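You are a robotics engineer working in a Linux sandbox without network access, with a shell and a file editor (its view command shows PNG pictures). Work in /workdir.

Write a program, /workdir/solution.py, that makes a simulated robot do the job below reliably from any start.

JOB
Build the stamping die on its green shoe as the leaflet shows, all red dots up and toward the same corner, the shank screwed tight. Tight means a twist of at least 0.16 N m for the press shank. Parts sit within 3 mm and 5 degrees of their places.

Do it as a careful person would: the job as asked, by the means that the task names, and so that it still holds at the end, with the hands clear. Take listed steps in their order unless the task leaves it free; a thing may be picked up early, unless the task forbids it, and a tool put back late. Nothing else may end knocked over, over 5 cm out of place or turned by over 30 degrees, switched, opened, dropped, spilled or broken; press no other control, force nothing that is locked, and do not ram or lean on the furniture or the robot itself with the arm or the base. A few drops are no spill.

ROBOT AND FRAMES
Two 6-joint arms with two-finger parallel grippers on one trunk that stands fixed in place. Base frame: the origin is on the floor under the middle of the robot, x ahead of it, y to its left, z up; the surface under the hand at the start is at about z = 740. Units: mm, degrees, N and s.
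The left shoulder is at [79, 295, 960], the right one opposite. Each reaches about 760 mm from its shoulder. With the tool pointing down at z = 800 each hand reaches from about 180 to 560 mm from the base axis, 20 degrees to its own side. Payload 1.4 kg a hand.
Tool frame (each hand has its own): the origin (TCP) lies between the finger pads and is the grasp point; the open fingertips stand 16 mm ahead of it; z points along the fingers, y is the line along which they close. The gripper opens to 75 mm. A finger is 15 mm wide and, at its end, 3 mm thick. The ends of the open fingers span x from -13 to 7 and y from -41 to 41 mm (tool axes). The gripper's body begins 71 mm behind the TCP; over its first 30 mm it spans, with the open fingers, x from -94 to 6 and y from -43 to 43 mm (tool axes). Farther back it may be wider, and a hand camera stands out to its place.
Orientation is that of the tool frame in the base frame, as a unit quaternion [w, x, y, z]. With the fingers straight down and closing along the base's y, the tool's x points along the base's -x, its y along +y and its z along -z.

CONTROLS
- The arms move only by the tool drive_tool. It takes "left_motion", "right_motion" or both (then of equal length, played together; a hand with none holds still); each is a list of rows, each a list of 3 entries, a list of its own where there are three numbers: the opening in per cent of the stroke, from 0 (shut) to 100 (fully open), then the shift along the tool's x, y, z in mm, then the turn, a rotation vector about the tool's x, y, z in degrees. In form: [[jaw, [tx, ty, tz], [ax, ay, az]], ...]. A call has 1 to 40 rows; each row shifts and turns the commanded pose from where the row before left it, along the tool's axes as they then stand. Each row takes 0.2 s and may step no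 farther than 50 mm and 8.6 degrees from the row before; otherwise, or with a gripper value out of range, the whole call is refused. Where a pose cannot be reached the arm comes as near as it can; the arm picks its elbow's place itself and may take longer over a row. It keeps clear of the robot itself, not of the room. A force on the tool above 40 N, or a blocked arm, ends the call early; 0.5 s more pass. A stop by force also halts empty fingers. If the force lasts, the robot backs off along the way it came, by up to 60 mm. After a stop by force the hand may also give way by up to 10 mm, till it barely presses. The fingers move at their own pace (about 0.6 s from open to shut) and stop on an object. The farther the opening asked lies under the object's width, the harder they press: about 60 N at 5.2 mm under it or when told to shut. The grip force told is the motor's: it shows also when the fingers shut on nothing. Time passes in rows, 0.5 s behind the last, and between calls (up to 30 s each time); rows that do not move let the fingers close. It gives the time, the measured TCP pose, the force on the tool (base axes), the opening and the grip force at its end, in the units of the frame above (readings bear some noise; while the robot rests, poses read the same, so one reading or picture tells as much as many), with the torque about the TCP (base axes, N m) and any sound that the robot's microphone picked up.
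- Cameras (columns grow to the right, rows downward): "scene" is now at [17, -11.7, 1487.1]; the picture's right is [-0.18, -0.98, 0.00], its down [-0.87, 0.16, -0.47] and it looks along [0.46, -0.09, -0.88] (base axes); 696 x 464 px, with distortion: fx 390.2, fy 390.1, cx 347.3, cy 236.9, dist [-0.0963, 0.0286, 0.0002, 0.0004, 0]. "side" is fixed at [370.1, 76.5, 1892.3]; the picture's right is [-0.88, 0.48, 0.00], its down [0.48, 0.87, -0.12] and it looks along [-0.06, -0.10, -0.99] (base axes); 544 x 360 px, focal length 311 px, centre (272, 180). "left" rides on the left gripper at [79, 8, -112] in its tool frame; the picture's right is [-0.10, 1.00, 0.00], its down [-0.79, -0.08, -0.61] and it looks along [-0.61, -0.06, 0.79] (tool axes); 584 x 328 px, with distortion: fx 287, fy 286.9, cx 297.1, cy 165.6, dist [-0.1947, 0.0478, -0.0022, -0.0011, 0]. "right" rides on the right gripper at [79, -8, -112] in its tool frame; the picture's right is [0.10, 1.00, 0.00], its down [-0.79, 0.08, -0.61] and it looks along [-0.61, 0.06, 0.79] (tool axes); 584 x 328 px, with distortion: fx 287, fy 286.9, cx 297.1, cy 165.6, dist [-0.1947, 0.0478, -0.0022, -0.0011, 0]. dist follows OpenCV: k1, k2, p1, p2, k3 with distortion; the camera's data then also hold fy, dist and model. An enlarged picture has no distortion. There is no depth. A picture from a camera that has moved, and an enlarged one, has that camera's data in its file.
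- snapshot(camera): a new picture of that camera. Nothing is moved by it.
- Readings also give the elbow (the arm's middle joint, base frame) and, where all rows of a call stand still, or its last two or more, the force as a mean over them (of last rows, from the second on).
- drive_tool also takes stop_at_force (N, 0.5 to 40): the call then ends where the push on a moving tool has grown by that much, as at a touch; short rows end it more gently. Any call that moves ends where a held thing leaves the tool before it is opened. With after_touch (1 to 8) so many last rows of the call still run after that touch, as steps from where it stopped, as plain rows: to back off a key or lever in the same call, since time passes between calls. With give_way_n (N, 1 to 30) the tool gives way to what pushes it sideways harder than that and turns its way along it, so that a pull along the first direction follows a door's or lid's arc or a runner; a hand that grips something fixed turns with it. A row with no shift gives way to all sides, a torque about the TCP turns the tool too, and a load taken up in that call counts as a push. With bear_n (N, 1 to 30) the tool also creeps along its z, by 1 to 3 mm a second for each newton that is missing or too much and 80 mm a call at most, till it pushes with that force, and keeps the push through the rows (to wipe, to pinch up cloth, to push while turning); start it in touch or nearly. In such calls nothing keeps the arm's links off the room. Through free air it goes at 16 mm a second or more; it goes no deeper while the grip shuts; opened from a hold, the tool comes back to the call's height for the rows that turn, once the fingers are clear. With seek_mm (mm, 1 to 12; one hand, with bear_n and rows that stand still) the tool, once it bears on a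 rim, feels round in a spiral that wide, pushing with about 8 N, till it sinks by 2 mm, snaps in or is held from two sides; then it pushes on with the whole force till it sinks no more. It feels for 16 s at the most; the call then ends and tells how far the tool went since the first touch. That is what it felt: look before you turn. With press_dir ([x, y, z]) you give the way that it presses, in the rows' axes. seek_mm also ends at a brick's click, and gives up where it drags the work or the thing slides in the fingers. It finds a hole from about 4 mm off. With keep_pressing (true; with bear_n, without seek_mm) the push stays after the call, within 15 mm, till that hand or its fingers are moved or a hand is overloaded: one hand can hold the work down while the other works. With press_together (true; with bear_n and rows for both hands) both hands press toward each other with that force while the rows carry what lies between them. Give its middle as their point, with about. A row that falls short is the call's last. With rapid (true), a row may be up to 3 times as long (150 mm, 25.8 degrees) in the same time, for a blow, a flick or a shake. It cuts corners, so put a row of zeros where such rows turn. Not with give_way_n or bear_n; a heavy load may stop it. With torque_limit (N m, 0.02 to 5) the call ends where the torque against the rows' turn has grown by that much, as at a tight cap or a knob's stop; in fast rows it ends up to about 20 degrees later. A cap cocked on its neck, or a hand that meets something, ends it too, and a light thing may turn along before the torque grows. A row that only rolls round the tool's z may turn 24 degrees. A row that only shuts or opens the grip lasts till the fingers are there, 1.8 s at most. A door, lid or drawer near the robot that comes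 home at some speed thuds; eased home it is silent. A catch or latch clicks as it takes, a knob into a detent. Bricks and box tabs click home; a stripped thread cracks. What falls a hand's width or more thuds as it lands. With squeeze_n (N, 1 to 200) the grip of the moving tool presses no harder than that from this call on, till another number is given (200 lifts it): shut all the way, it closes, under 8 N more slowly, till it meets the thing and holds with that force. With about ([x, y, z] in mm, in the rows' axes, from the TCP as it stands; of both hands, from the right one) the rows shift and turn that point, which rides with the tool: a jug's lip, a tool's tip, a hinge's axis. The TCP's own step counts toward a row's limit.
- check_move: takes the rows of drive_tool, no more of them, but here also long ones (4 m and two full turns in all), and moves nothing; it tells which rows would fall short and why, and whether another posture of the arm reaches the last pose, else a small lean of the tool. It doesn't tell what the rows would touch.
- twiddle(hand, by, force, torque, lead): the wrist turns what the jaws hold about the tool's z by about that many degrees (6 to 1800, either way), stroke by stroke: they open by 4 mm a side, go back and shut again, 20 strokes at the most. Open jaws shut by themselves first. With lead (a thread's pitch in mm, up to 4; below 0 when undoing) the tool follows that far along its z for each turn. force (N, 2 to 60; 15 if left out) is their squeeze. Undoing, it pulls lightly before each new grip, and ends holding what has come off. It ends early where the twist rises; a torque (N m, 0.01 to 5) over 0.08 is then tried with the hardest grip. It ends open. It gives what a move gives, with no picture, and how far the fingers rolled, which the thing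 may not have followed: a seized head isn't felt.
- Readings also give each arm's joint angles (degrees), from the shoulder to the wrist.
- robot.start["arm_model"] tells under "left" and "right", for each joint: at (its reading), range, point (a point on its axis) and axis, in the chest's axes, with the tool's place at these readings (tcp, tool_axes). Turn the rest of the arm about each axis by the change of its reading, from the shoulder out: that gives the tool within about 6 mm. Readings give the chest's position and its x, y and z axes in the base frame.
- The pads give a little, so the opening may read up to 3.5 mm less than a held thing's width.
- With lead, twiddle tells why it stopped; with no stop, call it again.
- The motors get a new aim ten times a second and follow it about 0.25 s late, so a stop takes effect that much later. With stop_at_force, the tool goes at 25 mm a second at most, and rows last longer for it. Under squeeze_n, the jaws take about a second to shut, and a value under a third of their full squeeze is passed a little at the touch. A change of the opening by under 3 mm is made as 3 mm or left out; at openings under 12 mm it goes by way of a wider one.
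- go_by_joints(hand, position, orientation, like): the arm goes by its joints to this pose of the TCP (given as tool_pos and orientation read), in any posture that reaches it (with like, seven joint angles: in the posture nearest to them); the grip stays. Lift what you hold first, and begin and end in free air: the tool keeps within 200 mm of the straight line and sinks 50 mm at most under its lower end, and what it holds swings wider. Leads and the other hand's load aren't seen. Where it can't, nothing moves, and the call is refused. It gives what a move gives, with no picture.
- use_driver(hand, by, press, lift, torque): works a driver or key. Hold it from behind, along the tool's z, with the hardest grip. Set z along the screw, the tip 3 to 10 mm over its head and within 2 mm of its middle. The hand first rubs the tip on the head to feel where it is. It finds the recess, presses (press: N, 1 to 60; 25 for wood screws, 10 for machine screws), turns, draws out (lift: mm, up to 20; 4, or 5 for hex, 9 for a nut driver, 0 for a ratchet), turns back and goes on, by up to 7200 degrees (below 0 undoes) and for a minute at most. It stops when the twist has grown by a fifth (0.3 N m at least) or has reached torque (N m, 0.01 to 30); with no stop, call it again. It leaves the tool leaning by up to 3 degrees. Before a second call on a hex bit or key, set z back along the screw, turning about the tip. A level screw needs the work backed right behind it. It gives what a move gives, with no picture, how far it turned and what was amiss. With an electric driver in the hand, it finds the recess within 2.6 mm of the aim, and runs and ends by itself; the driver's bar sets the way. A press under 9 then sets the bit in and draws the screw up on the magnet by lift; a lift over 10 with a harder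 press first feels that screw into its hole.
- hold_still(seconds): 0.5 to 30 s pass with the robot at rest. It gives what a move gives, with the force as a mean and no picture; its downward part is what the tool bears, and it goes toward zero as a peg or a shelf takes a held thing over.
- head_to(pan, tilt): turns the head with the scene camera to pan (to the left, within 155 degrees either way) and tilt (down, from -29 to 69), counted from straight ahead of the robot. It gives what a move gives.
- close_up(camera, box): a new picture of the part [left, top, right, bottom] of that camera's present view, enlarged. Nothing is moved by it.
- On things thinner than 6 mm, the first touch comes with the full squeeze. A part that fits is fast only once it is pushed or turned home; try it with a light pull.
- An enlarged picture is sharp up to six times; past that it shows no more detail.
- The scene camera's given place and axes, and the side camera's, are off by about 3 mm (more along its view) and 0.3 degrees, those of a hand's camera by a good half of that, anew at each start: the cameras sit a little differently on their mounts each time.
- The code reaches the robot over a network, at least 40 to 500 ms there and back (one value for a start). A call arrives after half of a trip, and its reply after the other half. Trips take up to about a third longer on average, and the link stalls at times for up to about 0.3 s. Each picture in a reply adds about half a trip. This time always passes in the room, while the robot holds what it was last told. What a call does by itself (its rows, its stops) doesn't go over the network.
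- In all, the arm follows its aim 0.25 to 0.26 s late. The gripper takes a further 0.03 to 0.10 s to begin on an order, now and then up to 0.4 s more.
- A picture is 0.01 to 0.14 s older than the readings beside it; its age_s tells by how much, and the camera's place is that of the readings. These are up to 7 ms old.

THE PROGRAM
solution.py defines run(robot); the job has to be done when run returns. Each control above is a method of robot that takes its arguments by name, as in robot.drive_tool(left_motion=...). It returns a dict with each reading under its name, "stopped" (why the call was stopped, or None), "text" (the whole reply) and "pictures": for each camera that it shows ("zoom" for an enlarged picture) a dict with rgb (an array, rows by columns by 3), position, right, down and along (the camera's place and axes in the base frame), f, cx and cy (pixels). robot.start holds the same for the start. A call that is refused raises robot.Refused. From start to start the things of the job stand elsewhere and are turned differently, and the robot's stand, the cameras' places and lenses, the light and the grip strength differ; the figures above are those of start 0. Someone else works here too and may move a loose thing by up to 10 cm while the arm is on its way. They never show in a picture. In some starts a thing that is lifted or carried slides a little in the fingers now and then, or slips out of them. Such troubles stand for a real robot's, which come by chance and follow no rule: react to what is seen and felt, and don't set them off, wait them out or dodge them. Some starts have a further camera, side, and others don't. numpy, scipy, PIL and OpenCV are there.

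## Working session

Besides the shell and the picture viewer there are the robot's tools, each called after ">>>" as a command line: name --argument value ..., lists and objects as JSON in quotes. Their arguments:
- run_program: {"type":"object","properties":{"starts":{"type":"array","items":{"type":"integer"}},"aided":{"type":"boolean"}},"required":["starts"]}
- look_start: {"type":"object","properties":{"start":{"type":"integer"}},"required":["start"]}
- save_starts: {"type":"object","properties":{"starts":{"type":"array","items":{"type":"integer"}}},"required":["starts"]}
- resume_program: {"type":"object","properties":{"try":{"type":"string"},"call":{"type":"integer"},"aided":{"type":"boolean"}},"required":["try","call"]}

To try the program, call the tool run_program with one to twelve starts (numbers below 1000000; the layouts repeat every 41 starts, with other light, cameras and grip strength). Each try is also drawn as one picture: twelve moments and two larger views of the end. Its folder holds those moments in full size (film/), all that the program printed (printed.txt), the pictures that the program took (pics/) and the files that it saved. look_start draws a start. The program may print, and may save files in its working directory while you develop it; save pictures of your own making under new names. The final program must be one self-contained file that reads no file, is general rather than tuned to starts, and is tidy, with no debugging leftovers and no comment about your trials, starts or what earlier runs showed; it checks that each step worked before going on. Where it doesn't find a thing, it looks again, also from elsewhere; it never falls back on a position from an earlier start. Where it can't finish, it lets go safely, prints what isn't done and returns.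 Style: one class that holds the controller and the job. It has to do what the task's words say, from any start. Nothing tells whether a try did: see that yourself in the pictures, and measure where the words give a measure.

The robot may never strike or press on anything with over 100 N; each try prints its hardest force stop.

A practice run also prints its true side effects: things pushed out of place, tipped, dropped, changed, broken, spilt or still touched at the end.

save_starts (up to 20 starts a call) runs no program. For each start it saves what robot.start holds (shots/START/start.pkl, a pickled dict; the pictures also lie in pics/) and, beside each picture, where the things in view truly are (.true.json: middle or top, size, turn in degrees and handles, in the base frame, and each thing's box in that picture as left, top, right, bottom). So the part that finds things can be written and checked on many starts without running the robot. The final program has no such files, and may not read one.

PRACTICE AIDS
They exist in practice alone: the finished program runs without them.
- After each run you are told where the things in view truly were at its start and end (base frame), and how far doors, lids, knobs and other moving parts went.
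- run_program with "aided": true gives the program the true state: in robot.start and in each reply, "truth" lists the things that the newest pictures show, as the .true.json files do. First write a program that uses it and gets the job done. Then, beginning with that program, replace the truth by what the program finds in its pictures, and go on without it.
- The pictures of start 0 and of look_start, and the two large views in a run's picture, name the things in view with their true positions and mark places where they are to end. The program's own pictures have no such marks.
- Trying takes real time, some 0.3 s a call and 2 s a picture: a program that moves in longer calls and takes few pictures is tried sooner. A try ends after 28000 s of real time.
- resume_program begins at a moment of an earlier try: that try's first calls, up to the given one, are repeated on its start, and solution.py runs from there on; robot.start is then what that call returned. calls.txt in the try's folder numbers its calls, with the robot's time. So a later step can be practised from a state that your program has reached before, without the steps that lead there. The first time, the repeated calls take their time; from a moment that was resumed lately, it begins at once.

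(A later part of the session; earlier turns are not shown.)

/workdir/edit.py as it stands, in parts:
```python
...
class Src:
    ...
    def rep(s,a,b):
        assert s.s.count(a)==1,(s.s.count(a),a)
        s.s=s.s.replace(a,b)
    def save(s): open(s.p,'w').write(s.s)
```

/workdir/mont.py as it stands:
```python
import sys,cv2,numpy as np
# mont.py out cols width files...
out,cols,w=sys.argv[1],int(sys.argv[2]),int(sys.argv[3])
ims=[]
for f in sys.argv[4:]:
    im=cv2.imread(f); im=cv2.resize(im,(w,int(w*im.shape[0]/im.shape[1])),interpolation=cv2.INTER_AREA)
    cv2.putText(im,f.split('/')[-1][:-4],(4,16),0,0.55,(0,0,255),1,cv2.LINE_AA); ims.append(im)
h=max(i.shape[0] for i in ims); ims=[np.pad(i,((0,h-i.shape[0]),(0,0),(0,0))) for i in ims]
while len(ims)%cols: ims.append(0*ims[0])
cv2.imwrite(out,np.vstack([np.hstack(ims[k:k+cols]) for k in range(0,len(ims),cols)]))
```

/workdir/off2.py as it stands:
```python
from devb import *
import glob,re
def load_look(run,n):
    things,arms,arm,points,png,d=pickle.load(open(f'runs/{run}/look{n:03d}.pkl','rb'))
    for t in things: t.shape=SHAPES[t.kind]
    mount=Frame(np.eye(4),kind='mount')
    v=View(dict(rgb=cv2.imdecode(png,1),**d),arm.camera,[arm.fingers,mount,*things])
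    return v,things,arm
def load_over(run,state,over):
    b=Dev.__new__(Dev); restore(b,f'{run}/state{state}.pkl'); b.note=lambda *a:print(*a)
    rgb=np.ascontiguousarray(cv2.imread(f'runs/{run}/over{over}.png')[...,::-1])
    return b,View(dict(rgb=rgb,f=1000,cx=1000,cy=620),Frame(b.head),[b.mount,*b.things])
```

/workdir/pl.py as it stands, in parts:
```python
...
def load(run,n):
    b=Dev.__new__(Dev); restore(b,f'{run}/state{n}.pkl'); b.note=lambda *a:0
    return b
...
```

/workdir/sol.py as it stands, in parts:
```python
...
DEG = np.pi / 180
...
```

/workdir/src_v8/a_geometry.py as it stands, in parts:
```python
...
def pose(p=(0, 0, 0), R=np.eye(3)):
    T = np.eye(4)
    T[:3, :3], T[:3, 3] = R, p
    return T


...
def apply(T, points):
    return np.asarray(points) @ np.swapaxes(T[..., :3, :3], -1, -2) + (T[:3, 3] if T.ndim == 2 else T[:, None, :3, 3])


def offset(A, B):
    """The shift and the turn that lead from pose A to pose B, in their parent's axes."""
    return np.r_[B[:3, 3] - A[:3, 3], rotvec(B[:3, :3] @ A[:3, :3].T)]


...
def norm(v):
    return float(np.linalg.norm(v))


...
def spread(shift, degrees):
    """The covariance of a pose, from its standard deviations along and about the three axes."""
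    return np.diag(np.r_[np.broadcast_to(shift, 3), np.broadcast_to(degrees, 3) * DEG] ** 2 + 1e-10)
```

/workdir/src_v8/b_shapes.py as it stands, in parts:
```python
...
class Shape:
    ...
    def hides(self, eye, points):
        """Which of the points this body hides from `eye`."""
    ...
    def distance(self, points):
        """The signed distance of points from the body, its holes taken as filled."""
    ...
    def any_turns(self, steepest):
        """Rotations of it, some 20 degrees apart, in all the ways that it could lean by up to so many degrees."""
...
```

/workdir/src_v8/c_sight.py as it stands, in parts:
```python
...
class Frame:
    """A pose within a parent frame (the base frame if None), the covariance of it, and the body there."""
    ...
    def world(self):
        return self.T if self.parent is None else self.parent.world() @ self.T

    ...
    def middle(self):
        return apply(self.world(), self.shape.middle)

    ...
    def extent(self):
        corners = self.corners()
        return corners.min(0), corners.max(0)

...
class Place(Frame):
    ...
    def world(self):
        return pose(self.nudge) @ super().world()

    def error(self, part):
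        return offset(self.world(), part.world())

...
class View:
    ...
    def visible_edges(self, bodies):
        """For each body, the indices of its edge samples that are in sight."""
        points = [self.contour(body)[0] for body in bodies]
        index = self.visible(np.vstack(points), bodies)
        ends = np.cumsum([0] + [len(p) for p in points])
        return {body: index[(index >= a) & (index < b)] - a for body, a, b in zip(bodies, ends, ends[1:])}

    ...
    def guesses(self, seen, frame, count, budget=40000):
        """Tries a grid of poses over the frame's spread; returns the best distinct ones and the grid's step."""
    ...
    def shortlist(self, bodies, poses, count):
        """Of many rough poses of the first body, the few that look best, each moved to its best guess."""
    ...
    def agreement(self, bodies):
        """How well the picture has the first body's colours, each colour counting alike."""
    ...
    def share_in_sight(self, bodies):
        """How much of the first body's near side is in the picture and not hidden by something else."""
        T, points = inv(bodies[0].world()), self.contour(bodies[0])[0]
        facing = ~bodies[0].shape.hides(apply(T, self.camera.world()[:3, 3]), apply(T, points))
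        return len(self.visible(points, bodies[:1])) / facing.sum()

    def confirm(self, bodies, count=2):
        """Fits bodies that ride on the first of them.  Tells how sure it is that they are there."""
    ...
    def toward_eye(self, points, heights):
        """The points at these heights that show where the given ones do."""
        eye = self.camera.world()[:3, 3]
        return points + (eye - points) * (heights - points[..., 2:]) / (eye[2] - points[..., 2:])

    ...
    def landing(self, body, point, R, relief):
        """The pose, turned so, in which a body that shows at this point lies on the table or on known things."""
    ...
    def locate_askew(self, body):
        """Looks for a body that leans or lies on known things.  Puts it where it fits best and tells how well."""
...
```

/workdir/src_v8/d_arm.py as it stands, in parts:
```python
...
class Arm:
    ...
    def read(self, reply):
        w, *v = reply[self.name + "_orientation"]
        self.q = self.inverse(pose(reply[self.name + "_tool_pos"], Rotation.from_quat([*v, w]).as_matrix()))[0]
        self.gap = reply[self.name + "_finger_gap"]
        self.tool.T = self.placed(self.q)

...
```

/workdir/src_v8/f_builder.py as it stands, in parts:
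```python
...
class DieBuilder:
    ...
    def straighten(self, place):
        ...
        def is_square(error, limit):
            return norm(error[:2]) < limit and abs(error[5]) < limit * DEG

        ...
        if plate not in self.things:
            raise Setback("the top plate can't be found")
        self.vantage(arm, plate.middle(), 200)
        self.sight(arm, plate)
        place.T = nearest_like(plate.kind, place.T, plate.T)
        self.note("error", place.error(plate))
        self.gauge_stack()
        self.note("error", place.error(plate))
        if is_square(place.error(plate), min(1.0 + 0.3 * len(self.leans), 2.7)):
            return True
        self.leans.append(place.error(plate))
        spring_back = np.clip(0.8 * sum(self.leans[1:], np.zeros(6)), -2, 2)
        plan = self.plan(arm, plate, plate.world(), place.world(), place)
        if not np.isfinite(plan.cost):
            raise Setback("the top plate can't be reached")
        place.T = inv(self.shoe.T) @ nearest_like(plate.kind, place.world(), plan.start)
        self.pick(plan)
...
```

```bash
cd /workdir && ls runs/055_start147 | grep -v "look\|state\|over"; for d in runs/055_*; do echo "$(basename $d): $(grep -B5 -A2 'gauge fit' $d/log.txt | grep error | tail -2 | cut -c8-70 | tr '\n' ' ') n=$(grep -c 'gauge fit' $d/log.txt)"; done; ls shots | head -3; python3 -c "
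import json,glob
f=sorted(glob.glob('shots/*/pics/*scene.true.json'))[0]; print(open(f).read()[:600])"
```

```text
calls.txt
film
film.png
gauge249.pkl
gauge257.pkl
log.txt
pics
printed.txt
solution.py
055_start141: error [-0.06 -0.11 0.18 | 0.08 0.05 -0.80] error [-0.21 0.40 0.19 | 0.11 0.02 -0.71]  n=2
055_start142: error [1.06 0.44 0.04 | 0.49 -0.00 0.10] error [0.98 1.07 0.08 | 0.27 -0.42 0.17]  n=4
055_start143: error [-0.52 0.13 0.32 | 0.06 -0.21 -0.39] error [-0.12 -0.15 0.48 | 0.05 -0.26 -0.65]  n=2
055_start144: error [-0.36 -0.69 0.07 | 0.15 -0.10 -0.15] error [-0.30 -0.41 -0.04 | -0.03 -0.71 -0.44]  n=2
055_start145: error [0.29 0.59 -0.08 | -0.21 0.01 -0.40] error [0.73 0.48 -0.28 | 0.02 -0.20 -0.14]  n=2
055_start146: error [-0.49 -0.27 0.20 | -0.26 -0.14 -0.98] error [-0.19 -0.03 0.20 | 0.04 -0.24 -0.66]  n=2
055_start147: error [0.25 -1.50 0.22 | -0.29 -0.17 -0.54] error [0.12 -1.09 -0.05 | -0.48 -0.30 -0.63]  n=2
055_start148: error [-0.86 0.43 0.08 | 0.05 0.13 -0.51] error [-0.51 0.61 -0.13 | -0.19 -0.36 -0.54]  n=2
055_start149: error [-0.78 0.37 0.13 | 0.25 0.08 0.34] error [-1.31 0.43 0.06 | -0.02 0.03 0.31]  n=3
055_start150: error [-0.04 -0.69 0.23 | 0.18 0.24 -0.36] error [-0.32 -0.10 0.24 | -0.26 0.11 -0.72]  n=2
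055_start151: error [-0.26 -0.55 0.39 | -0.17 -0.20 -0.60] error [0.08 -0.84 0.28 | -0.48 -0.30 -0.43]  n=2
055_start152: error [-1.11 -0.08 0.20 | -0.13 0.14 -0.74] error [-0.45 0.13 0.07 | 0.16 -0.10 -0.61]  n=2
0
1
10
{"time_s": 0.0, "things": [{"name": "die shoe", "centre": [306.0, -85.0, 756.0], "size": [170.0, 100.0, 33.0], "yaw": 54.0, "tilt": 0, "foot_top_z": [740.0, 773.0], "box": [307, 238, 405, 317]}, {"name": "die insert", "centre": [354.0, 97.0, 750.0], "size": [64.0, 40.0, 20.0], "yaw": 30.0, "tilt": 0, "foot_top_z": [740.0, 760.0], "box": [246, 252, 281, 289]}, {"name": "guide pillar", "centre": [560.0, -239.0, 802.0], "size": [16.0, 16.0, 112.0], "yaw": -103.0, "tilt": 0, "foot_top_z": [746.0, 858.0], "box": [396, 133, 408, 164]}, {"name": "strip guide", "centre": [252.0, 52.0, 747.0], "size": 
```

```bash
cd /workdir && python3 - <<'E'
from edit import Src
s=Src('src/f_builder.py')
s.rep("abs(error[5]) < limit * DEG","abs(error[5]) < 1.3 * limit * DEG")
s.rep("min(1.0 + 0.3 * len(self.leans), 2.7)","min(0.7 + 0.3 * len(self.leans), 2.5)")
s.save()
E
python3 build.py; grep -v '   \. ' runs/055_start151/log.txt | sed -n 16,110p | cut -c1-130; ls runs/055_start151/over* | head -30 | tr '\n' ' '
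```

```text
2180 lines
  10.2 MARK insert 14
  10.2 plan insert inf (np.float64(0.9715909090909096), 'left', array([422.99,  -2.96, 740.  ])) None
  33.5   look 3 stripper [0.77 0.77 0.83] f 299 rel [3.07 2.46 -0.20 | -2.33 2.06 -2.15] 
  35.9   look 4 punch plate [0.84 0.84 0.99] f 425 rel [0.11 -0.41 0.94 | 0.16 -0.38 -1.12] 
  43.8   look 5 insert [0.84 0.84 0.76] f 476 rel [-3.08 -0.24 2.47 | 0.28 0.24 -0.11] 
  45.7   look 6 insert [0.81 0.81 0.65] f 519 rel [0.26 -0.62 -0.68 | 0.44 0.03 -0.11] 
  47.9   look 7 insert [0.81 0.81 0.62] f 500 rel [0.19 0.01 0.35 | -0.00 -0.03 -0.08] 
  49.3   look 8 insert [0.8  0.8  0.61] f 517 rel [0.12 0.52 -0.39 | 0.05 -0.05 0.07] 
  50.7   look 9 insert [0.82 0.82 0.61] f 542 rel [0.97 0.72 1.31 | -0.12 -0.07 0.03] 
  56.2   hold 10 insert 0.84 [0.01 -0.30 -0.82 | -0.09 -0.13 0.10]
  65.0   hold 11 insert 0.79 [-0.06 0.05 0.06 | 0.14 -0.28 -0.14]
  71.9   look 12 insert [0.83 0.83 0.68] f 495 rel [0.59 -0.88 -3.50 | 0.71 0.10 -0.08] 
  71.9 MARK insert 40
  71.9 plan insert 0.71 None None
  88.1   look 13 shoe [0.83 0.83 0.96] f 279 rel [3.61 2.49 -0.80 | -1.68 0.32 -0.24] 
  92.7   look 14 block [0.85 0.85 0.99] f 508 rel [0.76 -1.11 3.48 | 0.54 -0.15 0.17] 
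  98.7   look 15 insert [0.91 0.91 0.94] f 425 rel [0.51 7.17 -0.92 | 0.24 0.03 0.88] 
 100.9   look 16 insert [0.87 0.87 0.8 ] f 424 rel [0.47 0.29 -0.11 | -0.04 -0.01 0.09] 
 102.5   look 17 insert [0.85 0.85 0.69] f 422 rel [-0.83 0.13 -0.10 | -0.16 0.01 -0.15] 
 103.8   look 18 insert [0.85 0.85 0.67] f 433 rel [-0.72 0.00 -0.19 | -0.06 0.09 0.05] 
 105.1   look 19 insert [0.84 0.84 0.66] f 445 rel [-0.55 0.24 -0.14 | 0.08 -0.05 -0.09] 
 108.8 SETBACK the insert slipped out of the fingers
 108.8 MARK recover 57
 115.8 seek insert 0.81 [422.77  -0.64 750.  ] [0. 0. 1.]
 115.8 MARK insert 68
 115.8 plan insert 0.82 None None
 126.4   look 20 insert [0.85 0.85 0.97] f 536 rel [1.59 -1.65 -0.07 | -0.78 0.23 -0.54] 
 128.6   look 21 insert [0.87 0.87 0.95] f 598 rel [0.02 -0.30 -0.22 | 0.28 0.09 -0.05] 
 129.8   look 22 insert [0.86 0.86 0.95] f 602 rel [-0.23 -0.09 -0.20 | 0.19 0.04 -0.03] 
 131.7   look 23 insert [0.85 0.85 0.92] f 585 rel [-0.47 -0.05 -0.09 | 0.03 0.05 -0.12] 
 133.0   look 24 insert [0.83 0.83 0.92] f 589 rel [0.35 -0.02 0.30 | 0.04 -0.01 0.13] 
 137.0   hold 25 insert 0.88 [0.07 0.18 -0.01 | -0.02 0.67 -0.05]
 140.6 SETBACK the insert slipped out of the fingers
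 140.6 MARK recover 82
 148.4 seek insert 0.36 [ 199.19 -442.06  760.  ] [-0.92 -0.4   0.  ]
 148.4 seek insert 0.36 [ 199.19 -442.06  760.  ] [-0.92 -0.4   0.  ]
 165.2 seek insert 0.16 [ 568.39 -165.35  760.  ] [0.16 0.99 0.  ]
 165.2 seek askew insert 0.69 [ 447.08 -134.48  789.  ] [-0.27 -0.81 -0.52]
 193.7   look 27 insert [0.39 0.39 0.38] f 377 rel [-0.32 0.03 -0.09 | 0.05 -0.05 -0.08] FAILED
 193.7 SETBACK the insert isn't where it was
 193.7 MARK recover 97
 198.6 seek insert 0.37 [ 200.26 -444.58  760.  ] [-0.92 -0.4   0.  ]
 198.6 seek insert 0.37 [ 200.26 -444.58  760.  ] [-0.92 -0.4   0.  ]
 215.6 seek insert 0.00 [  0.   0. 750.] [0. 0. 1.]
 215.6 seek askew insert 0.74 [ 442.42 -157.89  788.99] [0.09 0.82 0.56]
 242.9   look 29 insert [0.33 0.33 0.26] f 429 rel [0.07 -0.12 0.11 | -0.04 0.03 0.02] FAILED
 242.9 SETBACK the insert isn't where it was
 242.9 MARK recover 111
 247.7 seek insert 0.34 [ 199.03 -441.75  760.  ] [-0.91 -0.4   0.  ]
 247.7 seek insert 0.34 [ 199.03 -441.75  760.  ] [-0.91 -0.4   0.  ]
 263.1 seek insert 0.00 [  0.   0. 750.] [0. 0. 1.]
 263.1 seek askew insert 0.57 [ 452.44 -136.64  782.96] [-0.25 -0.95 -0.18]
 291.2   look 31 insert [0.66 0.66 0.5 ] f 377 rel [-3.17 -10.43 -2.80 | 2.64 1.79 0.75] 
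 291.2 SETBACK the insert isn't where it was
 291.2 MARK recover 125
 298.9 seek insert 0.36 [ 199.16 -441.96  760.  ] [-0.92 -0.4   0.  ]
 298.9 seek insert 0.36 [ 199.16 -441.96  760.  ] [-0.92 -0.4   0.  ]
 313.8 seek insert 0.00 [  0.   0. 750.] [0. 0. 1.]
 313.8 seek askew insert 0.60 [ 456.21 -137.1   788.95] [-0.27 -0.83 -0.49]
 340.2   look 33 insert [0.24 0.24 0.37] f 421 rel [0.22 1.24 -0.06 | -0.08 0.02 -0.24] FAILED
 340.2 SETBACK the insert isn't where it was
 340.2 MARK recover 139
 345.1 seek insert 0.38 [ 199.65 -443.22  760.  ] [-0.92 -0.4   0.  ]
 345.1 seek insert 0.38 [ 199.65 -443.22  760.  ] [-0.92 -0.4   0.  ]
 361.7 seek insert 0.00 [  0.   0. 750.] [0. 0. 1.]
 361.7 seek askew insert 0.71 [ 440.82 -159.82  788.98] [-0.18 -0.96  0.22]
 396.1   look 35 insert [0.42 0.42 0.19] f 437 rel [-0.34 -0.45 -0.27 | -0.01 0.07 -0.11] FAILED
 396.1 SETBACK the insert isn't where it was
 396.1 MARK recover 153
 402.0 seek insert 0.36 [ 199.15 -441.97  760.  ] [-0.92 -0.4   0.  ]
 402.0 seek insert 0.36 [ 199.15 -441.97  760.  ] [-0.92 -0.4   0.  ]
 420.7 seek insert 0.14 [ 581.5  -158.99  750.  ] [0. 0. 1.]
 420.7 seek askew insert 0.48 [ 446.96 -156.65  791.98] [-0.1  -0.85 -0.51]
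 420.7 seek insert 0.36 [ 199.15 -441.97  760.  ] [-0.92 -0.4   0.  ]
 420.7 seek askew insert 0.69 [ 435.39 -132.06  792.  ] [-0.22 -0.98  0.03]
 452.6   look 37 insert [0.43 0.43 0.36] f 360 rel [0.28 -0.15 -0.07 | -0.01 -0.01 -0.06] FAILED
 452.6 SETBACK the insert isn't where it was
 452.6 MARK recover 167
 460.1 seek insert 0.35 [ 199.11 -441.83  760.  ] [-0.92 -0.4   0.  ]
 460.1 seek insert 0.35 [ 199.11 -441.83  760.  ] [-0.92 -0.4   0.  ]
 480.6 seek insert 0.00 [  0.   0. 750.] [0. 0. 1.]
 480.6 seek askew insert 0.68 [ 460.57 -153.23  792.  ] [0.11 0.95 0.3 ]
 515.7   look 39 insert [0.66 0.66 0.29] f 375 rel [6.92 8.16 -13.93 | 8.64 -2.82 3.46] 
 515.7 SETBACK the insert isn't where it was
 515.7 MARK recover 181
 520.5 seek insert 0.35 [ 199.29 -442.3   760.  ] [-0.92 -0.4   0.  ]
 520.5 seek insert 0.35 [ 199.29 -442.3   760.  ] [-0.92 -0.4   0.  ]
 538.6 seek insert 0.23 [ 568.63 -167.5   760.  ] [-0.14 -0.99  0.  ]
 538.6 seek askew insert 0.46 [ 442.87 -144.21  785.96] [ 0.24  0.97 -0.02]
 538.6 seek insert 0.35 [ 199.29 -442.3   760.  ] [-0.92 -0.4   0.  ]
 538.6 seek askew insert 0.38 [ 564.91 -154.65  783.72] [ 0.2   0.98 -0.06]
 572.5 seek insert 0.20 [ 169.11 -261.24  760.  ] [-0.74  0.68  0.  ]
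 572.5 seek askew insert 0.30 [ 163.7  -267.8   763.24] [-0.78  0.62  0.12]
 581.4 seek insert 0.29 [ 227.29 -121.41  760.  ] [-1.  0.  0.]
 581.4 seek askew insert 0.16 [ 402.05 -154.88  789.35] [-0.66 -0.35 -0.66]
runs/055_start151/over107.png runs/055_start151/over121.png runs/055_start151/over135.png runs/055_start151/over14.png runs/055_start151/over149.png runs/055_start151/over163.png runs/055_start151/over177.png runs/055_start151/over191.png runs/055_start151/over221.png runs/055_start151/over235.png runs/055_start151/over249.png runs/055_start151/over263.png runs/055_start151/over277.png runs/055_start151/over291.png runs/055_start151/over321.png runs/055_start151/over357.png runs/055_start151/over371.png runs/055_start151/over385.png runs/055_start151/over399.png runs/055_start151/over415.png runs/055_start151/over555.png runs/055_start151/over68.png runs/055_start151/over843.png runs/055_start151/over93.png runs/055_start151/over943.png runs/055_start151/over984.png 
```

```bash
cd /workdir && grep -v '   \. ' runs/055_start151/log.txt | awk '$1>1050 && $1<1900' | grep -v "seek insert 0.[0-3]" | tail -32 | cut -c1-130; python3 - <<'E'
from off2 import *
v,_,_=load_look('055_start151',26); cv2.imwrite('v/l26.jpg',v.rgb[...,::-1])
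v,_,_=load_look('055_start151',28); cv2.imwrite('v/l28.jpg',v.rgb[...,::-1])
cv2.imwrite('v/o.jpg',cv2.imread('runs/055_start151/over93.png')[480:760,750:1250])
E
python3 mont.py v/m.png 3 520 v/o.jpg v/l26.jpg v/l28.jpg runs/055_start151/look0{27,29,31}.jpg
```

```text
1486.3 seek askew insert 0.20 [ 418.54 -502.45  762.03] [-0.   -0.28 -0.96]
1500.1 seek askew insert 0.50 [ 444.63 -141.53  780.01] [ 0.18  0.96 -0.2 ]
1530.0 seek askew insert 0.30 [382.11 149.67 776.99] [ 0.12 -0.83  0.54]
1569.2 seek askew insert 0.00 [  0.   0. 750.] [0. 0. 1.]
1573.2 seek askew insert 0.41 [ 563.1  -163.23  779.21] [-0.38 -0.89 -0.25]
1573.2 MARK insert 347
1573.2 SETBACK the insert can't be found
1573.2 MARK recover 347
1628.6 seek askew insert 0.42 [ 444.27 -150.54  787.15] [-0.18 -0.76 -0.62]
1628.6 seek askew insert 0.66 [ 438.85 -133.05  786.  ] [-0.22 -0.98  0.03]
1660.6   look 80 insert [0.42 0.42 0.39] f 364 rel [-0.19 0.36 -0.54 | 0.07 -0.08 -0.07] FAILED
1660.6 SETBACK the insert isn't where it was
1660.6 MARK recover 361
1689.0 seek askew insert 0.64 [ 461.08 -155.74  792.  ] [0.11 0.95 0.28]
1723.8   look 82 insert [0.45 0.45 0.  ] f 371 rel [-0.06 -0.13 0.31 | 0.02 0.06 0.03] FAILED
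1723.8 SETBACK the insert isn't where it was
1723.8 MARK recover 375
1746.7 seek askew insert 0.30 [ 441.17 -146.8   791.69] [0.08 1.   0.05]
1746.7 seek askew insert 0.56 [ 434.98 -132.02  792.  ] [-0.22 -0.98  0.03]
1780.5   look 84 insert [0.44 0.44 0.32] f 419 rel [0.02 -0.09 -0.14 | -0.02 0.02 -0.02] FAILED
1780.5 SETBACK the insert isn't where it was
1780.5 MARK recover 389
1805.5 seek askew insert 0.65 [ 456.41 -138.29  786.  ] [-0.27 -0.86 -0.44]
1828.8   look 86 insert [0.73 0.73 0.4 ] f 404 rel [-12.52 -21.49 0.02 | -0.09 0.01 -7.88] 
1834.0   look 87 insert [0.36 0.36 0.29] f 598 rel [0.38 1.10 0.13 | -0.02 0.08 -0.23] FAILED
1834.0 SETBACK the insert isn't where it was
1834.0 MARK recover 405
1860.5 seek askew insert 0.68 [ 449.6  -141.94  782.88] [-0.22 -0.98 -0.  ]
1894.9   look 89 insert [0.82 0.82 0.63] f 402 rel [1.66 -3.52 3.44 | -1.00 0.38 0.43] 
1899.5   look 90 insert [0.81 0.81 0.01] f 606 rel [-1.43 -0.56 0.42 | -0.15 0.21 -0.09] 
1899.5 MARK insert 421
1899.5 plan insert inf (np.float64(4.195866356045799), 'right', array([ 475.07, -234.78,  740.  ])) None
```

View /workdir/v/m.png

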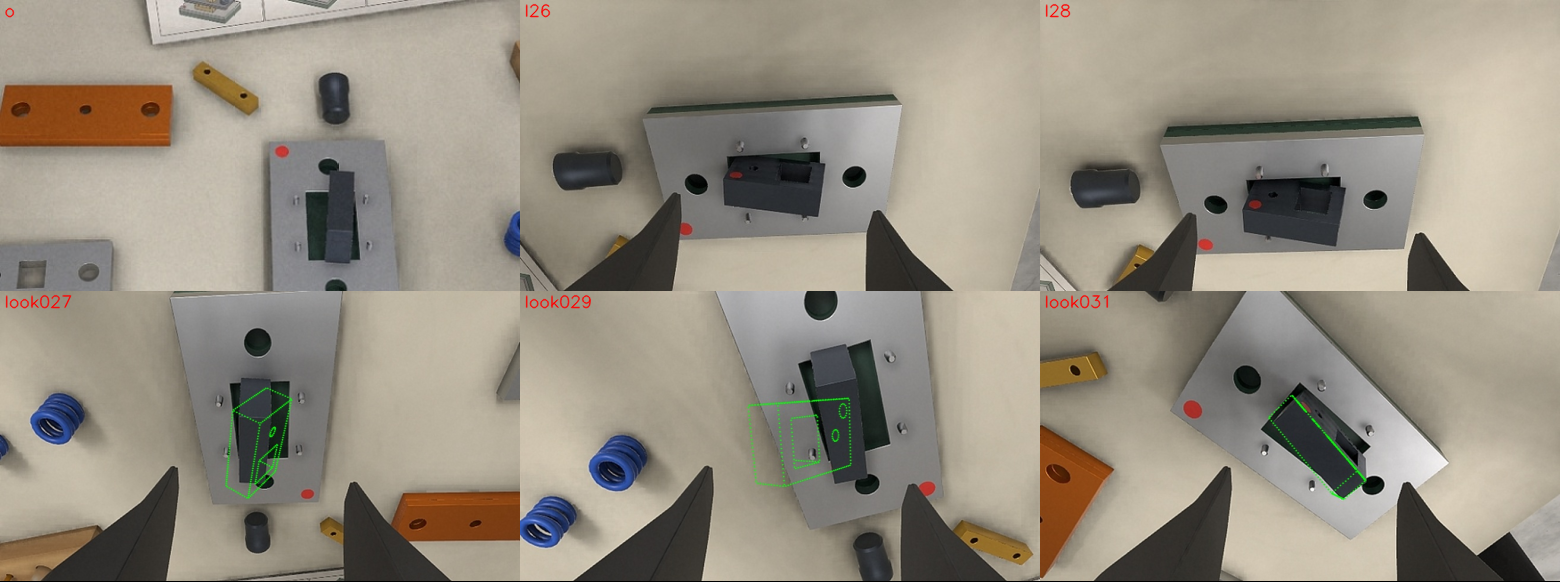

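```bash
cd /workdir && cat > t_ask.py <<'E'
from off2 import *
from multiprocessing import Pool
RUN='055_start151'
_,th,_=load_look(RUN,91)
TRUE=[t for t in th if t.kind=='insert'][0].T
print(TRUE.round(2),apply(TRUE,SHAPES['insert'].middle))
def err(T):
    e=offset(TRUE,T); return f"({norm(apply(T,SHAPES['insert'].middle)-apply(TRUE,SHAPES['insert'].middle)):.0f}mm {norm(e[3:])/DEG:.0f}d)"
def one(n):
    v,things,arm=load_look(RUN,n)
    if any(t.kind=='insert' for t in things): return None
    v.blockers[1].T=pose(8*X)
    p=Frame(TRUE,cov=spread(4,4),kind='insert'); p.askew=True
    s0=v.confirm([p]); e0=err(p.T); sh=v.share_in_sight([p])
    t=time.time(); s=v.locate_askew(p)
    return n,'true %.2f'%s0,e0,'sight %.2f'%sh,'found %.2f'%s,err(p.T),'%.0fs'%(time.time()-t)
if __name__=='__main__':
  with Pool(8) as p:
    for r in p.imap(one,range(26,89)):
        if r and float(r[3][6:])>0.6: print(*r)
E
OMP_NUM_THREADS=1 python3 t_ask.py; nproc
```

```text
[[  -0.96   -0.17   -0.21  450.31]
 [   0.21    0.02   -0.98 -129.67]
 [   0.17   -0.99    0.02  777.64]
 [   0.      0.      0.      1.  ]] [ 448.21 -139.45  777.82]
Still running in the background as job /tmp/bash_jobs.1000/fa34f584c08d (pid 13825).
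```

```bash
cat /tmp/bash_jobs.1000/fa34f584c08d/stdout /tmp/bash_jobs.1000/fa34f584c08d/stderr
```

```text
[[  -0.96   -0.17   -0.21  450.31]
 [   0.21    0.02   -0.98 -129.67]
 [   0.17   -0.99    0.02  777.64]
 [   0.      0.      0.      1.  ]] [ 448.21 -139.45  777.82]
26 true 0.69 (4mm 0d) sight 0.94 found 0.69 (12mm 171d) 118s
28 true 0.68 (6mm 1d) sight 0.94 found 0.74 (22mm 156d) 123s
30 true 0.50 (5mm 1d) sight 1.00 found 0.57 (7mm 31d) 124s
32 true 0.63 (2mm 1d) sight 0.95 found 0.70 (14mm 54d) 118s
34 true 0.42 (2mm 1d) sight 1.00 found 0.71 (24mm 158d) 132s
36 true 0.72 (2mm 1d) sight 0.94 found 0.58 (22mm 84d) 166s
38 true 0.73 (3mm 1d) sight 0.97 found 0.68 (23mm 173d) 166s
40 true 0.62 (4mm 1d) sight 0.90 found 0.57 (9mm 135d) 127s
47 true 0.64 (4mm 0d) sight 0.91 found 0.71 (19mm 62d) 178s
49 true 0.40 (3mm 0d) sight 1.00 found 0.63 (15mm 156d) 193s
51 true 0.76 (3mm 1d) sight 0.94 found 0.56 (9mm 175d) 165s
55 true 0.77 (3mm 1d) sight 0.95 found 0.53 (9mm 178d) 168s
57 true 0.75 (2mm 0d) sight 0.96 found 0.56 (9mm 179d) 167s
59 true 0.77 (4mm 0d) sight 0.93 found 0.49 (11mm 179d) 112s
66 true 0.61 (3mm 0d) sight 0.92 found 0.75 (27mm 158d) 134s
68 true 0.63 (2mm 1d) sight 0.93 found 0.55 (15mm 143d) 119s
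75 true 0.52 (1mm 2d) sight 1.00 found 0.70 (13mm 170d) 71s
79 true 0.73 (3mm 1d) sight 0.92 found 0.42 (15mm 93d) 128s
81 true 0.76 (2mm 1d) sight 0.94 found 0.64 (25mm 175d) 124s
83 true 0.57 (2mm 0d) sight 0.94 found 0.30 (17mm 173d) 101s
85 true 0.67 (2mm 0d) sight 0.95 found 0.65 (12mm 58d) 63s
88 true 0.79 (1mm 1d) sight 0.95 found 0.68 (6mm 1d) 106s
2
```

```bash
cd /workdir && cat > t_ask2.py <<'E'
from off2 import *
RUN='055_start151'
_,th,_=load_look(RUN,91)
TRUE=[t for t in th if t.kind=='insert'][0].T
S=SHAPES['insert']
def er(T): return norm(apply(T,S.middle)-apply(TRUE,S.middle)),norm(offset(TRUE,T)[3:])/DEG
def relief2(self):
    tops = np.full(GRID.shape[:2], TABLE)
    for body in self.blockers:
        T=inv(body.world())
        inside = body.distance(GRID * [1, 1, 0] + Z * body.middle()[2]) < 0
        heights=np.arange(TABLE+1,body.extent()[1][2],2)
        if inside.any() and len(heights):
            probes=GRID[inside][:,None]*[1,1,0]+heights[:,None]*Z
            under=body.shape.hides(apply(T,body.middle()+1e5*Z),apply(T,probes.reshape(-1,3))).reshape(len(probes),-1)
            tops[inside]=np.maximum(tops[inside],TABLE+2*under.sum(1))
    return tops
for n in (26,55,79,36):
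    v,things,arm=load_look(RUN,n); v.blockers[1].T=pose(8*X)
    p=Frame(TRUE,cov=spread(4,4),kind='insert'); p.askew=True
    seeds=v.seeds(p,3); print(n,'seeds',seeds.round(0).tolist(),'true',v.toward_eye(apply(TRUE,S.middle),TABLE+2).round(0))
    for relief in (v.relief(),relief2(v)):
        reach = S.sizes.max() / 9 + 3
        p.cov = spread((reach, reach, 0.1), 6)
        rots=S.any_turns(180); t=time.time()
        poses=[v.landing(p,seeds[0],R,relief) for R in rots]
        ranked=[]
        for p.T in poses:
            e0=er(p.T)
            seen=v.visible_edges([p])
            if sum(map(len,seen.values()))>25:
                sc,p.T=v.guesses(seen,p,1,2500)[0][0]; a=v.agreement([p])
                ranked.append((sc*(0.4+a),sc,a,*e0,*er(p.T)))
        ranked=np.array(sorted(ranked,reverse=True))
        print(len(rots),len(ranked),time.time()-t,'top',ranked[0],'20th',ranked[20,0])
        for k in np.flatnonzero(ranked[:,4]<18): print('   ',k,ranked[k])
E
OMP_NUM_THREADS=1 timeout 560 python3 t_ask2.py
```

```text
26 seeds [[595.0, -155.0, 742.0], [465.0, -120.0, 742.0]] true [ 452. -121.  742.]
1908 1908 13.020460367202759 top [  0.65   0.57   0.73 126.82  74.15 127.48  74.32] 20th 0.44072193084873057
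    406 [  0.22   0.42   0.13 135.33  17.   130.3   27.95]
    669 [  0.19   0.32   0.2  129.97  16.26 118.62  20.69]
    861 [  0.18   0.41   0.03 129.97  17.57 113.6   20.71]
    1046 [  0.16   0.31   0.12 135.33  14.93 142.06  14.71]
    1259 [  0.15   0.36   0.01 129.97  16.6  118.17  28.99]
1908 1908 12.59192180633545 top [  0.65   0.57   0.73 126.82  74.15 127.48  74.32] 20th 0.45802863806942457
    407 [  0.22   0.42   0.13 135.33  17.   130.3   27.95]
    663 [  0.19   0.32   0.2  129.97  16.26 118.62  20.69]
    859 [  0.18   0.41   0.03 129.97  17.57 113.6   20.71]
    1037 [  0.16   0.31   0.12 135.33  14.93 142.06  14.71]
    1254 [  0.15   0.36   0.01 129.97  16.6  118.17  28.99]
55 seeds [[445.0, -130.0, 742.0], [585.0, -155.0, 742.0], [525.0, -95.0, 742.0]] true [ 437. -124.  742.]
1908 1908 13.887275218963623 top [  0.86   0.61   1.    17.87 147.02  10.68 159.95] 20th 0.6224082812659917
    12 [ 0.64  0.62  0.63  9.83 16.6   2.58 13.54]
    59 [ 0.56  0.55  0.61  9.83 16.26  5.41 10.87]
    93 [ 0.51  0.7   0.34 14.92 17.    9.09 17.31]
    287 [ 0.42  0.68  0.22 14.92 14.93 11.15 15.54]
    580 [ 0.36  0.56  0.23  9.83 17.57  6.5  17.02]
1908 1908 13.615463495254517 top [ 0.89  0.66  0.96 12.18 71.46 12.78 81.52] 20th 0.6505798423133788
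    33 [ 0.62  0.61  0.61  7.76 16.6   5.95 13.24]
    66 [ 0.54  0.62  0.47 10.66 14.93 10.38 15.71]
    110 [ 0.5   0.62  0.41 10.66 17.   13.01 17.88]
    180 [ 0.46  0.46  0.59  7.76 16.26  5.48 10.98]
    385 [ 0.39  0.57  0.28  7.76 17.57  5.86 17.06]
79 seeds [[460.0, -130.0, 742.0], [590.0, -160.0, 742.0], [530.0, -95.0, 742.0]] true [ 446. -120.  742.]
1908 1908 14.16427755355835 top [ 0.79  0.57  0.99 24.92 89.94 21.2  92.26] 20th 0.6406779426238909
    6 [ 0.7   0.57  0.83 16.16 16.6   3.86 12.75]
    12 [ 0.69  0.6   0.74 16.16 17.57  8.09 16.58]
    67 [ 0.54  0.56  0.56 16.16 16.26  5.54  9.34]
    346 [ 0.4   0.62  0.25 19.89 14.93 14.24 15.56]
    592 [ 0.34  0.59  0.19 19.89 17.   13.39 16.52]
1908 1908 13.785202503204346 top [  0.9    0.65   0.99  16.16 130.03  12.81 125.15] 20th 0.6002055012046963
    1 [ 0.78  0.58  0.95 14.73 16.6   6.63 12.18]
    109 [ 0.5   0.46  0.69 14.73 16.26  4.44  9.91]
    154 [ 0.47  0.48  0.6  16.23 14.93 10.02 18.76]
    193 [ 0.45  0.5   0.5  14.73 17.57  5.55 16.7 ]
    970 [ 0.28  0.51  0.15 16.23 17.   15.67 18.34]
36 seeds [[460.0, -125.0, 742.0], [590.0, -155.0, 742.0], [530.0, -90.0, 742.0]] true [ 443. -118.  742.]
1908 1908 14.40104603767395 top [  0.94   0.69   0.96  22.52 116.52  16.73 118.71] 20th 0.612210842123446
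    21 [ 0.6   0.55  0.69 22.52 14.93 13.72 15.87]
    71 [ 0.51  0.47  0.69 18.03 16.26  6.04  9.37]
    158 [ 0.46  0.57  0.4  18.03 16.6   5.54 16.85]
    274 [ 0.4   0.57  0.29 22.52 17.   13.87 17.53]
    287 [ 0.39  0.5   0.38 18.03 17.57  6.64 16.79]
1908 1908 13.113234758377075 top [  0.96   0.71   0.96  16.43 116.52   8.2  118.85] 20th 0.6391684329063896
    15 [ 0.66  0.49  0.93 15.19 16.6   7.95 11.85]
    37 [ 0.56  0.51  0.7  16.93 14.93 10.67 16.22]
    391 [ 0.34  0.46  0.34 15.19 16.26  4.2   9.25]
    402 [ 0.34  0.48  0.31 15.19 17.57  5.06 16.8 ]
    1103 [ 0.24  0.52  0.06 16.93 17.   13.48 18.44]
```

```bash
cd /workdir && cat > t_ask3.py <<'E'
from off2 import *
from multiprocessing import Pool
cv2.setNumThreads(1)
RUN='055_start151'
_,th,_=load_look(RUN,91)
TRUE=[t for t in th if t.kind=='insert'][0].T
S=SHAPES['insert']
def er(T): return norm(apply(T,S.middle)-apply(TRUE,S.middle)),norm(offset(TRUE,T)[3:])/DEG
def relief2(self):
    tops = np.full(GRID.shape[:2], TABLE)
    for body in self.blockers:
        T=inv(body.world())
        inside = body.distance(GRID * [1, 1, 0] + Z * body.middle()[2]) < 0
        heights=np.arange(TABLE+1,body.extent()[1][2],2)
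        if inside.any() and len(heights):
            probes=GRID[inside][:,None]*[1,1,0]+heights[:,None]*Z
            under=body.shape.hides(apply(T,body.middle()+1e5*Z),apply(T,probes.reshape(-1,3))).reshape(len(probes),-1)
            tops[inside]=np.maximum(tops[inside],TABLE+2*under.sum(1))
    return tops
def one(n):
    v,things,arm=load_look(RUN,n); v.blockers[1].T=pose(8*X)
    p=Frame(TRUE,cov=spread(4,4),kind='insert'); p.askew=True
    seeds=v.seeds(p,3); seed=min(seeds,key=lambda s:norm(s-v.toward_eye(apply(TRUE,S.middle),TABLE+2)))
    reach = S.sizes.max() / 9 + 3
    out=[]
    for relief in (v.relief(),relief2(v)):
        p.cov = spread((reach, reach, 0.1), 6)
        out.append((relief,v.shortlist([p],[v.landing(p,seed,R,relief) for R in S.any_turns(180)],400)))
    return n,out
if __name__=='__main__':
  with Pool(2) as p: pickle.dump(dict(p.map(one,[26,28,30,32,36,38,40,47,51,55,57,59,66,68,79,81,85,88])),open('v/ask.pkl','wb'))
E
time OMP_NUM_THREADS=1 python3 t_ask3.py; cat > t_ask4.py <<'E'
from t_ask3 import *
D=pickle.load(open('v/ask.pkl','rb'))
def one(n):
    v,things,arm=load_look(RUN,n); v.blockers[1].T=pose(8*X)
    p=Frame(TRUE,kind='insert'); p.askew=True; out=[n]
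    for relief,G in D[n]:
        p.cov=spread((4,4,3),8); fits=[]; t=time.time()
        for k,p.T in enumerate(G[:60]):
            fits.append((v.confirm([p]),k,p.T))
        fits.sort(key=lambda f:-f[0]); f2=[]
        for s,k,p.T in fits[:20]: f2.append((v.confirm([p]),k,p.T))
        f2.sort(key=lambda f:-f[0])
        out.append(f"top {f2[0][0]:.2f} "+' '.join([f'#{i}(k{k}) {s:.2f}' for i,(s,k,T) in enumerate(f2) if er(T)[1]<8][:2])+f' {time.time()-t:.0f}s |')
    return out
with Pool(2) as p:
    for r in p.imap(one,D): print(*r,flush=True)
E
OMP_NUM_THREADS=1 timeout 280 python3 t_ask4.py
```

```text
26 top 0.72 #3(k39) 0.69 #4(k27) 0.69 5s | top 0.77 #5(k6) 0.70 #6(k5) 0.70 5s |
28 top 0.76 #3(k57) 0.68 #4(k36) 0.68 5s | top 0.75 #3(k20) 0.69 #5(k12) 0.68 5s |
30 top 0.77 #16(k15) 0.47 4s | top 0.61  5s |
32 top 0.73 #4(k54) 0.63 5s | top 0.67 #3(k50) 0.63 #4(k34) 0.63 5s |
36 top 0.71 #0(k21) 0.71 5s | top 0.72 #0(k37) 0.72 #1(k15) 0.72 5s |
38 top 0.74 #0(k39) 0.74 #1(k1) 0.73 4s | top 0.73 #0(k2) 0.73 #1(k27) 0.73 4s |
40 top 0.74 #1(k49) 0.62 #2(k37) 0.62 4s | top 0.62 #0(k57) 0.62 5s |
47 top 0.80 #11(k59) 0.64 #12(k14) 0.64 5s | top 0.76 #8(k17) 0.64 #9(k21) 0.64 4s |
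51 top 0.76 #0(k14) 0.76 #1(k8) 0.75 4s | top 0.76 #0(k2) 0.76 #1(k5) 0.76 5s |
55 top 0.77 #0(k59) 0.77 #1(k48) 0.77 4s | top 0.77 #0(k33) 0.77 #1(k51) 0.77 5s |
57 top 0.75 #0(k27) 0.75 4s | top 0.75 #0(k5) 0.75 5s |
59 top 0.77 #0(k11) 0.77 5s | top 0.77 #0(k21) 0.77 5s |
66 top 0.73 #19(k30) 0.61 5s | top 0.76 #17(k59) 0.61 #18(k15) 0.61 5s |
68 top 0.70 #3(k27) 0.63 #4(k22) 0.63 5s | top 0.70 #3(k31) 0.63 #4(k28) 0.63 5s |
79 top 0.82 #2(k13) 0.73 #3(k5) 0.73 5s | top 0.72 #0(k16) 0.72 #1(k1) 0.72 5s |
81 top 0.76 #0(k2) 0.76 4s | top 0.76 #0(k1) 0.76 #1(k6) 0.76 5s |
85 top 0.68 #1(k3) 0.67 #2(k8) 0.67 4s | top 0.69 #2(k16) 0.68 #3(k19) 0.68 5s |
88 top 0.79 #0(k5) 0.79 #1(k49) 0.79 4s | top 0.79 #0(k28) 0.79 #1(k44) 0.79 5s |
real	3m59.421s
user	7m51.503s
sys	0m0.307s
```

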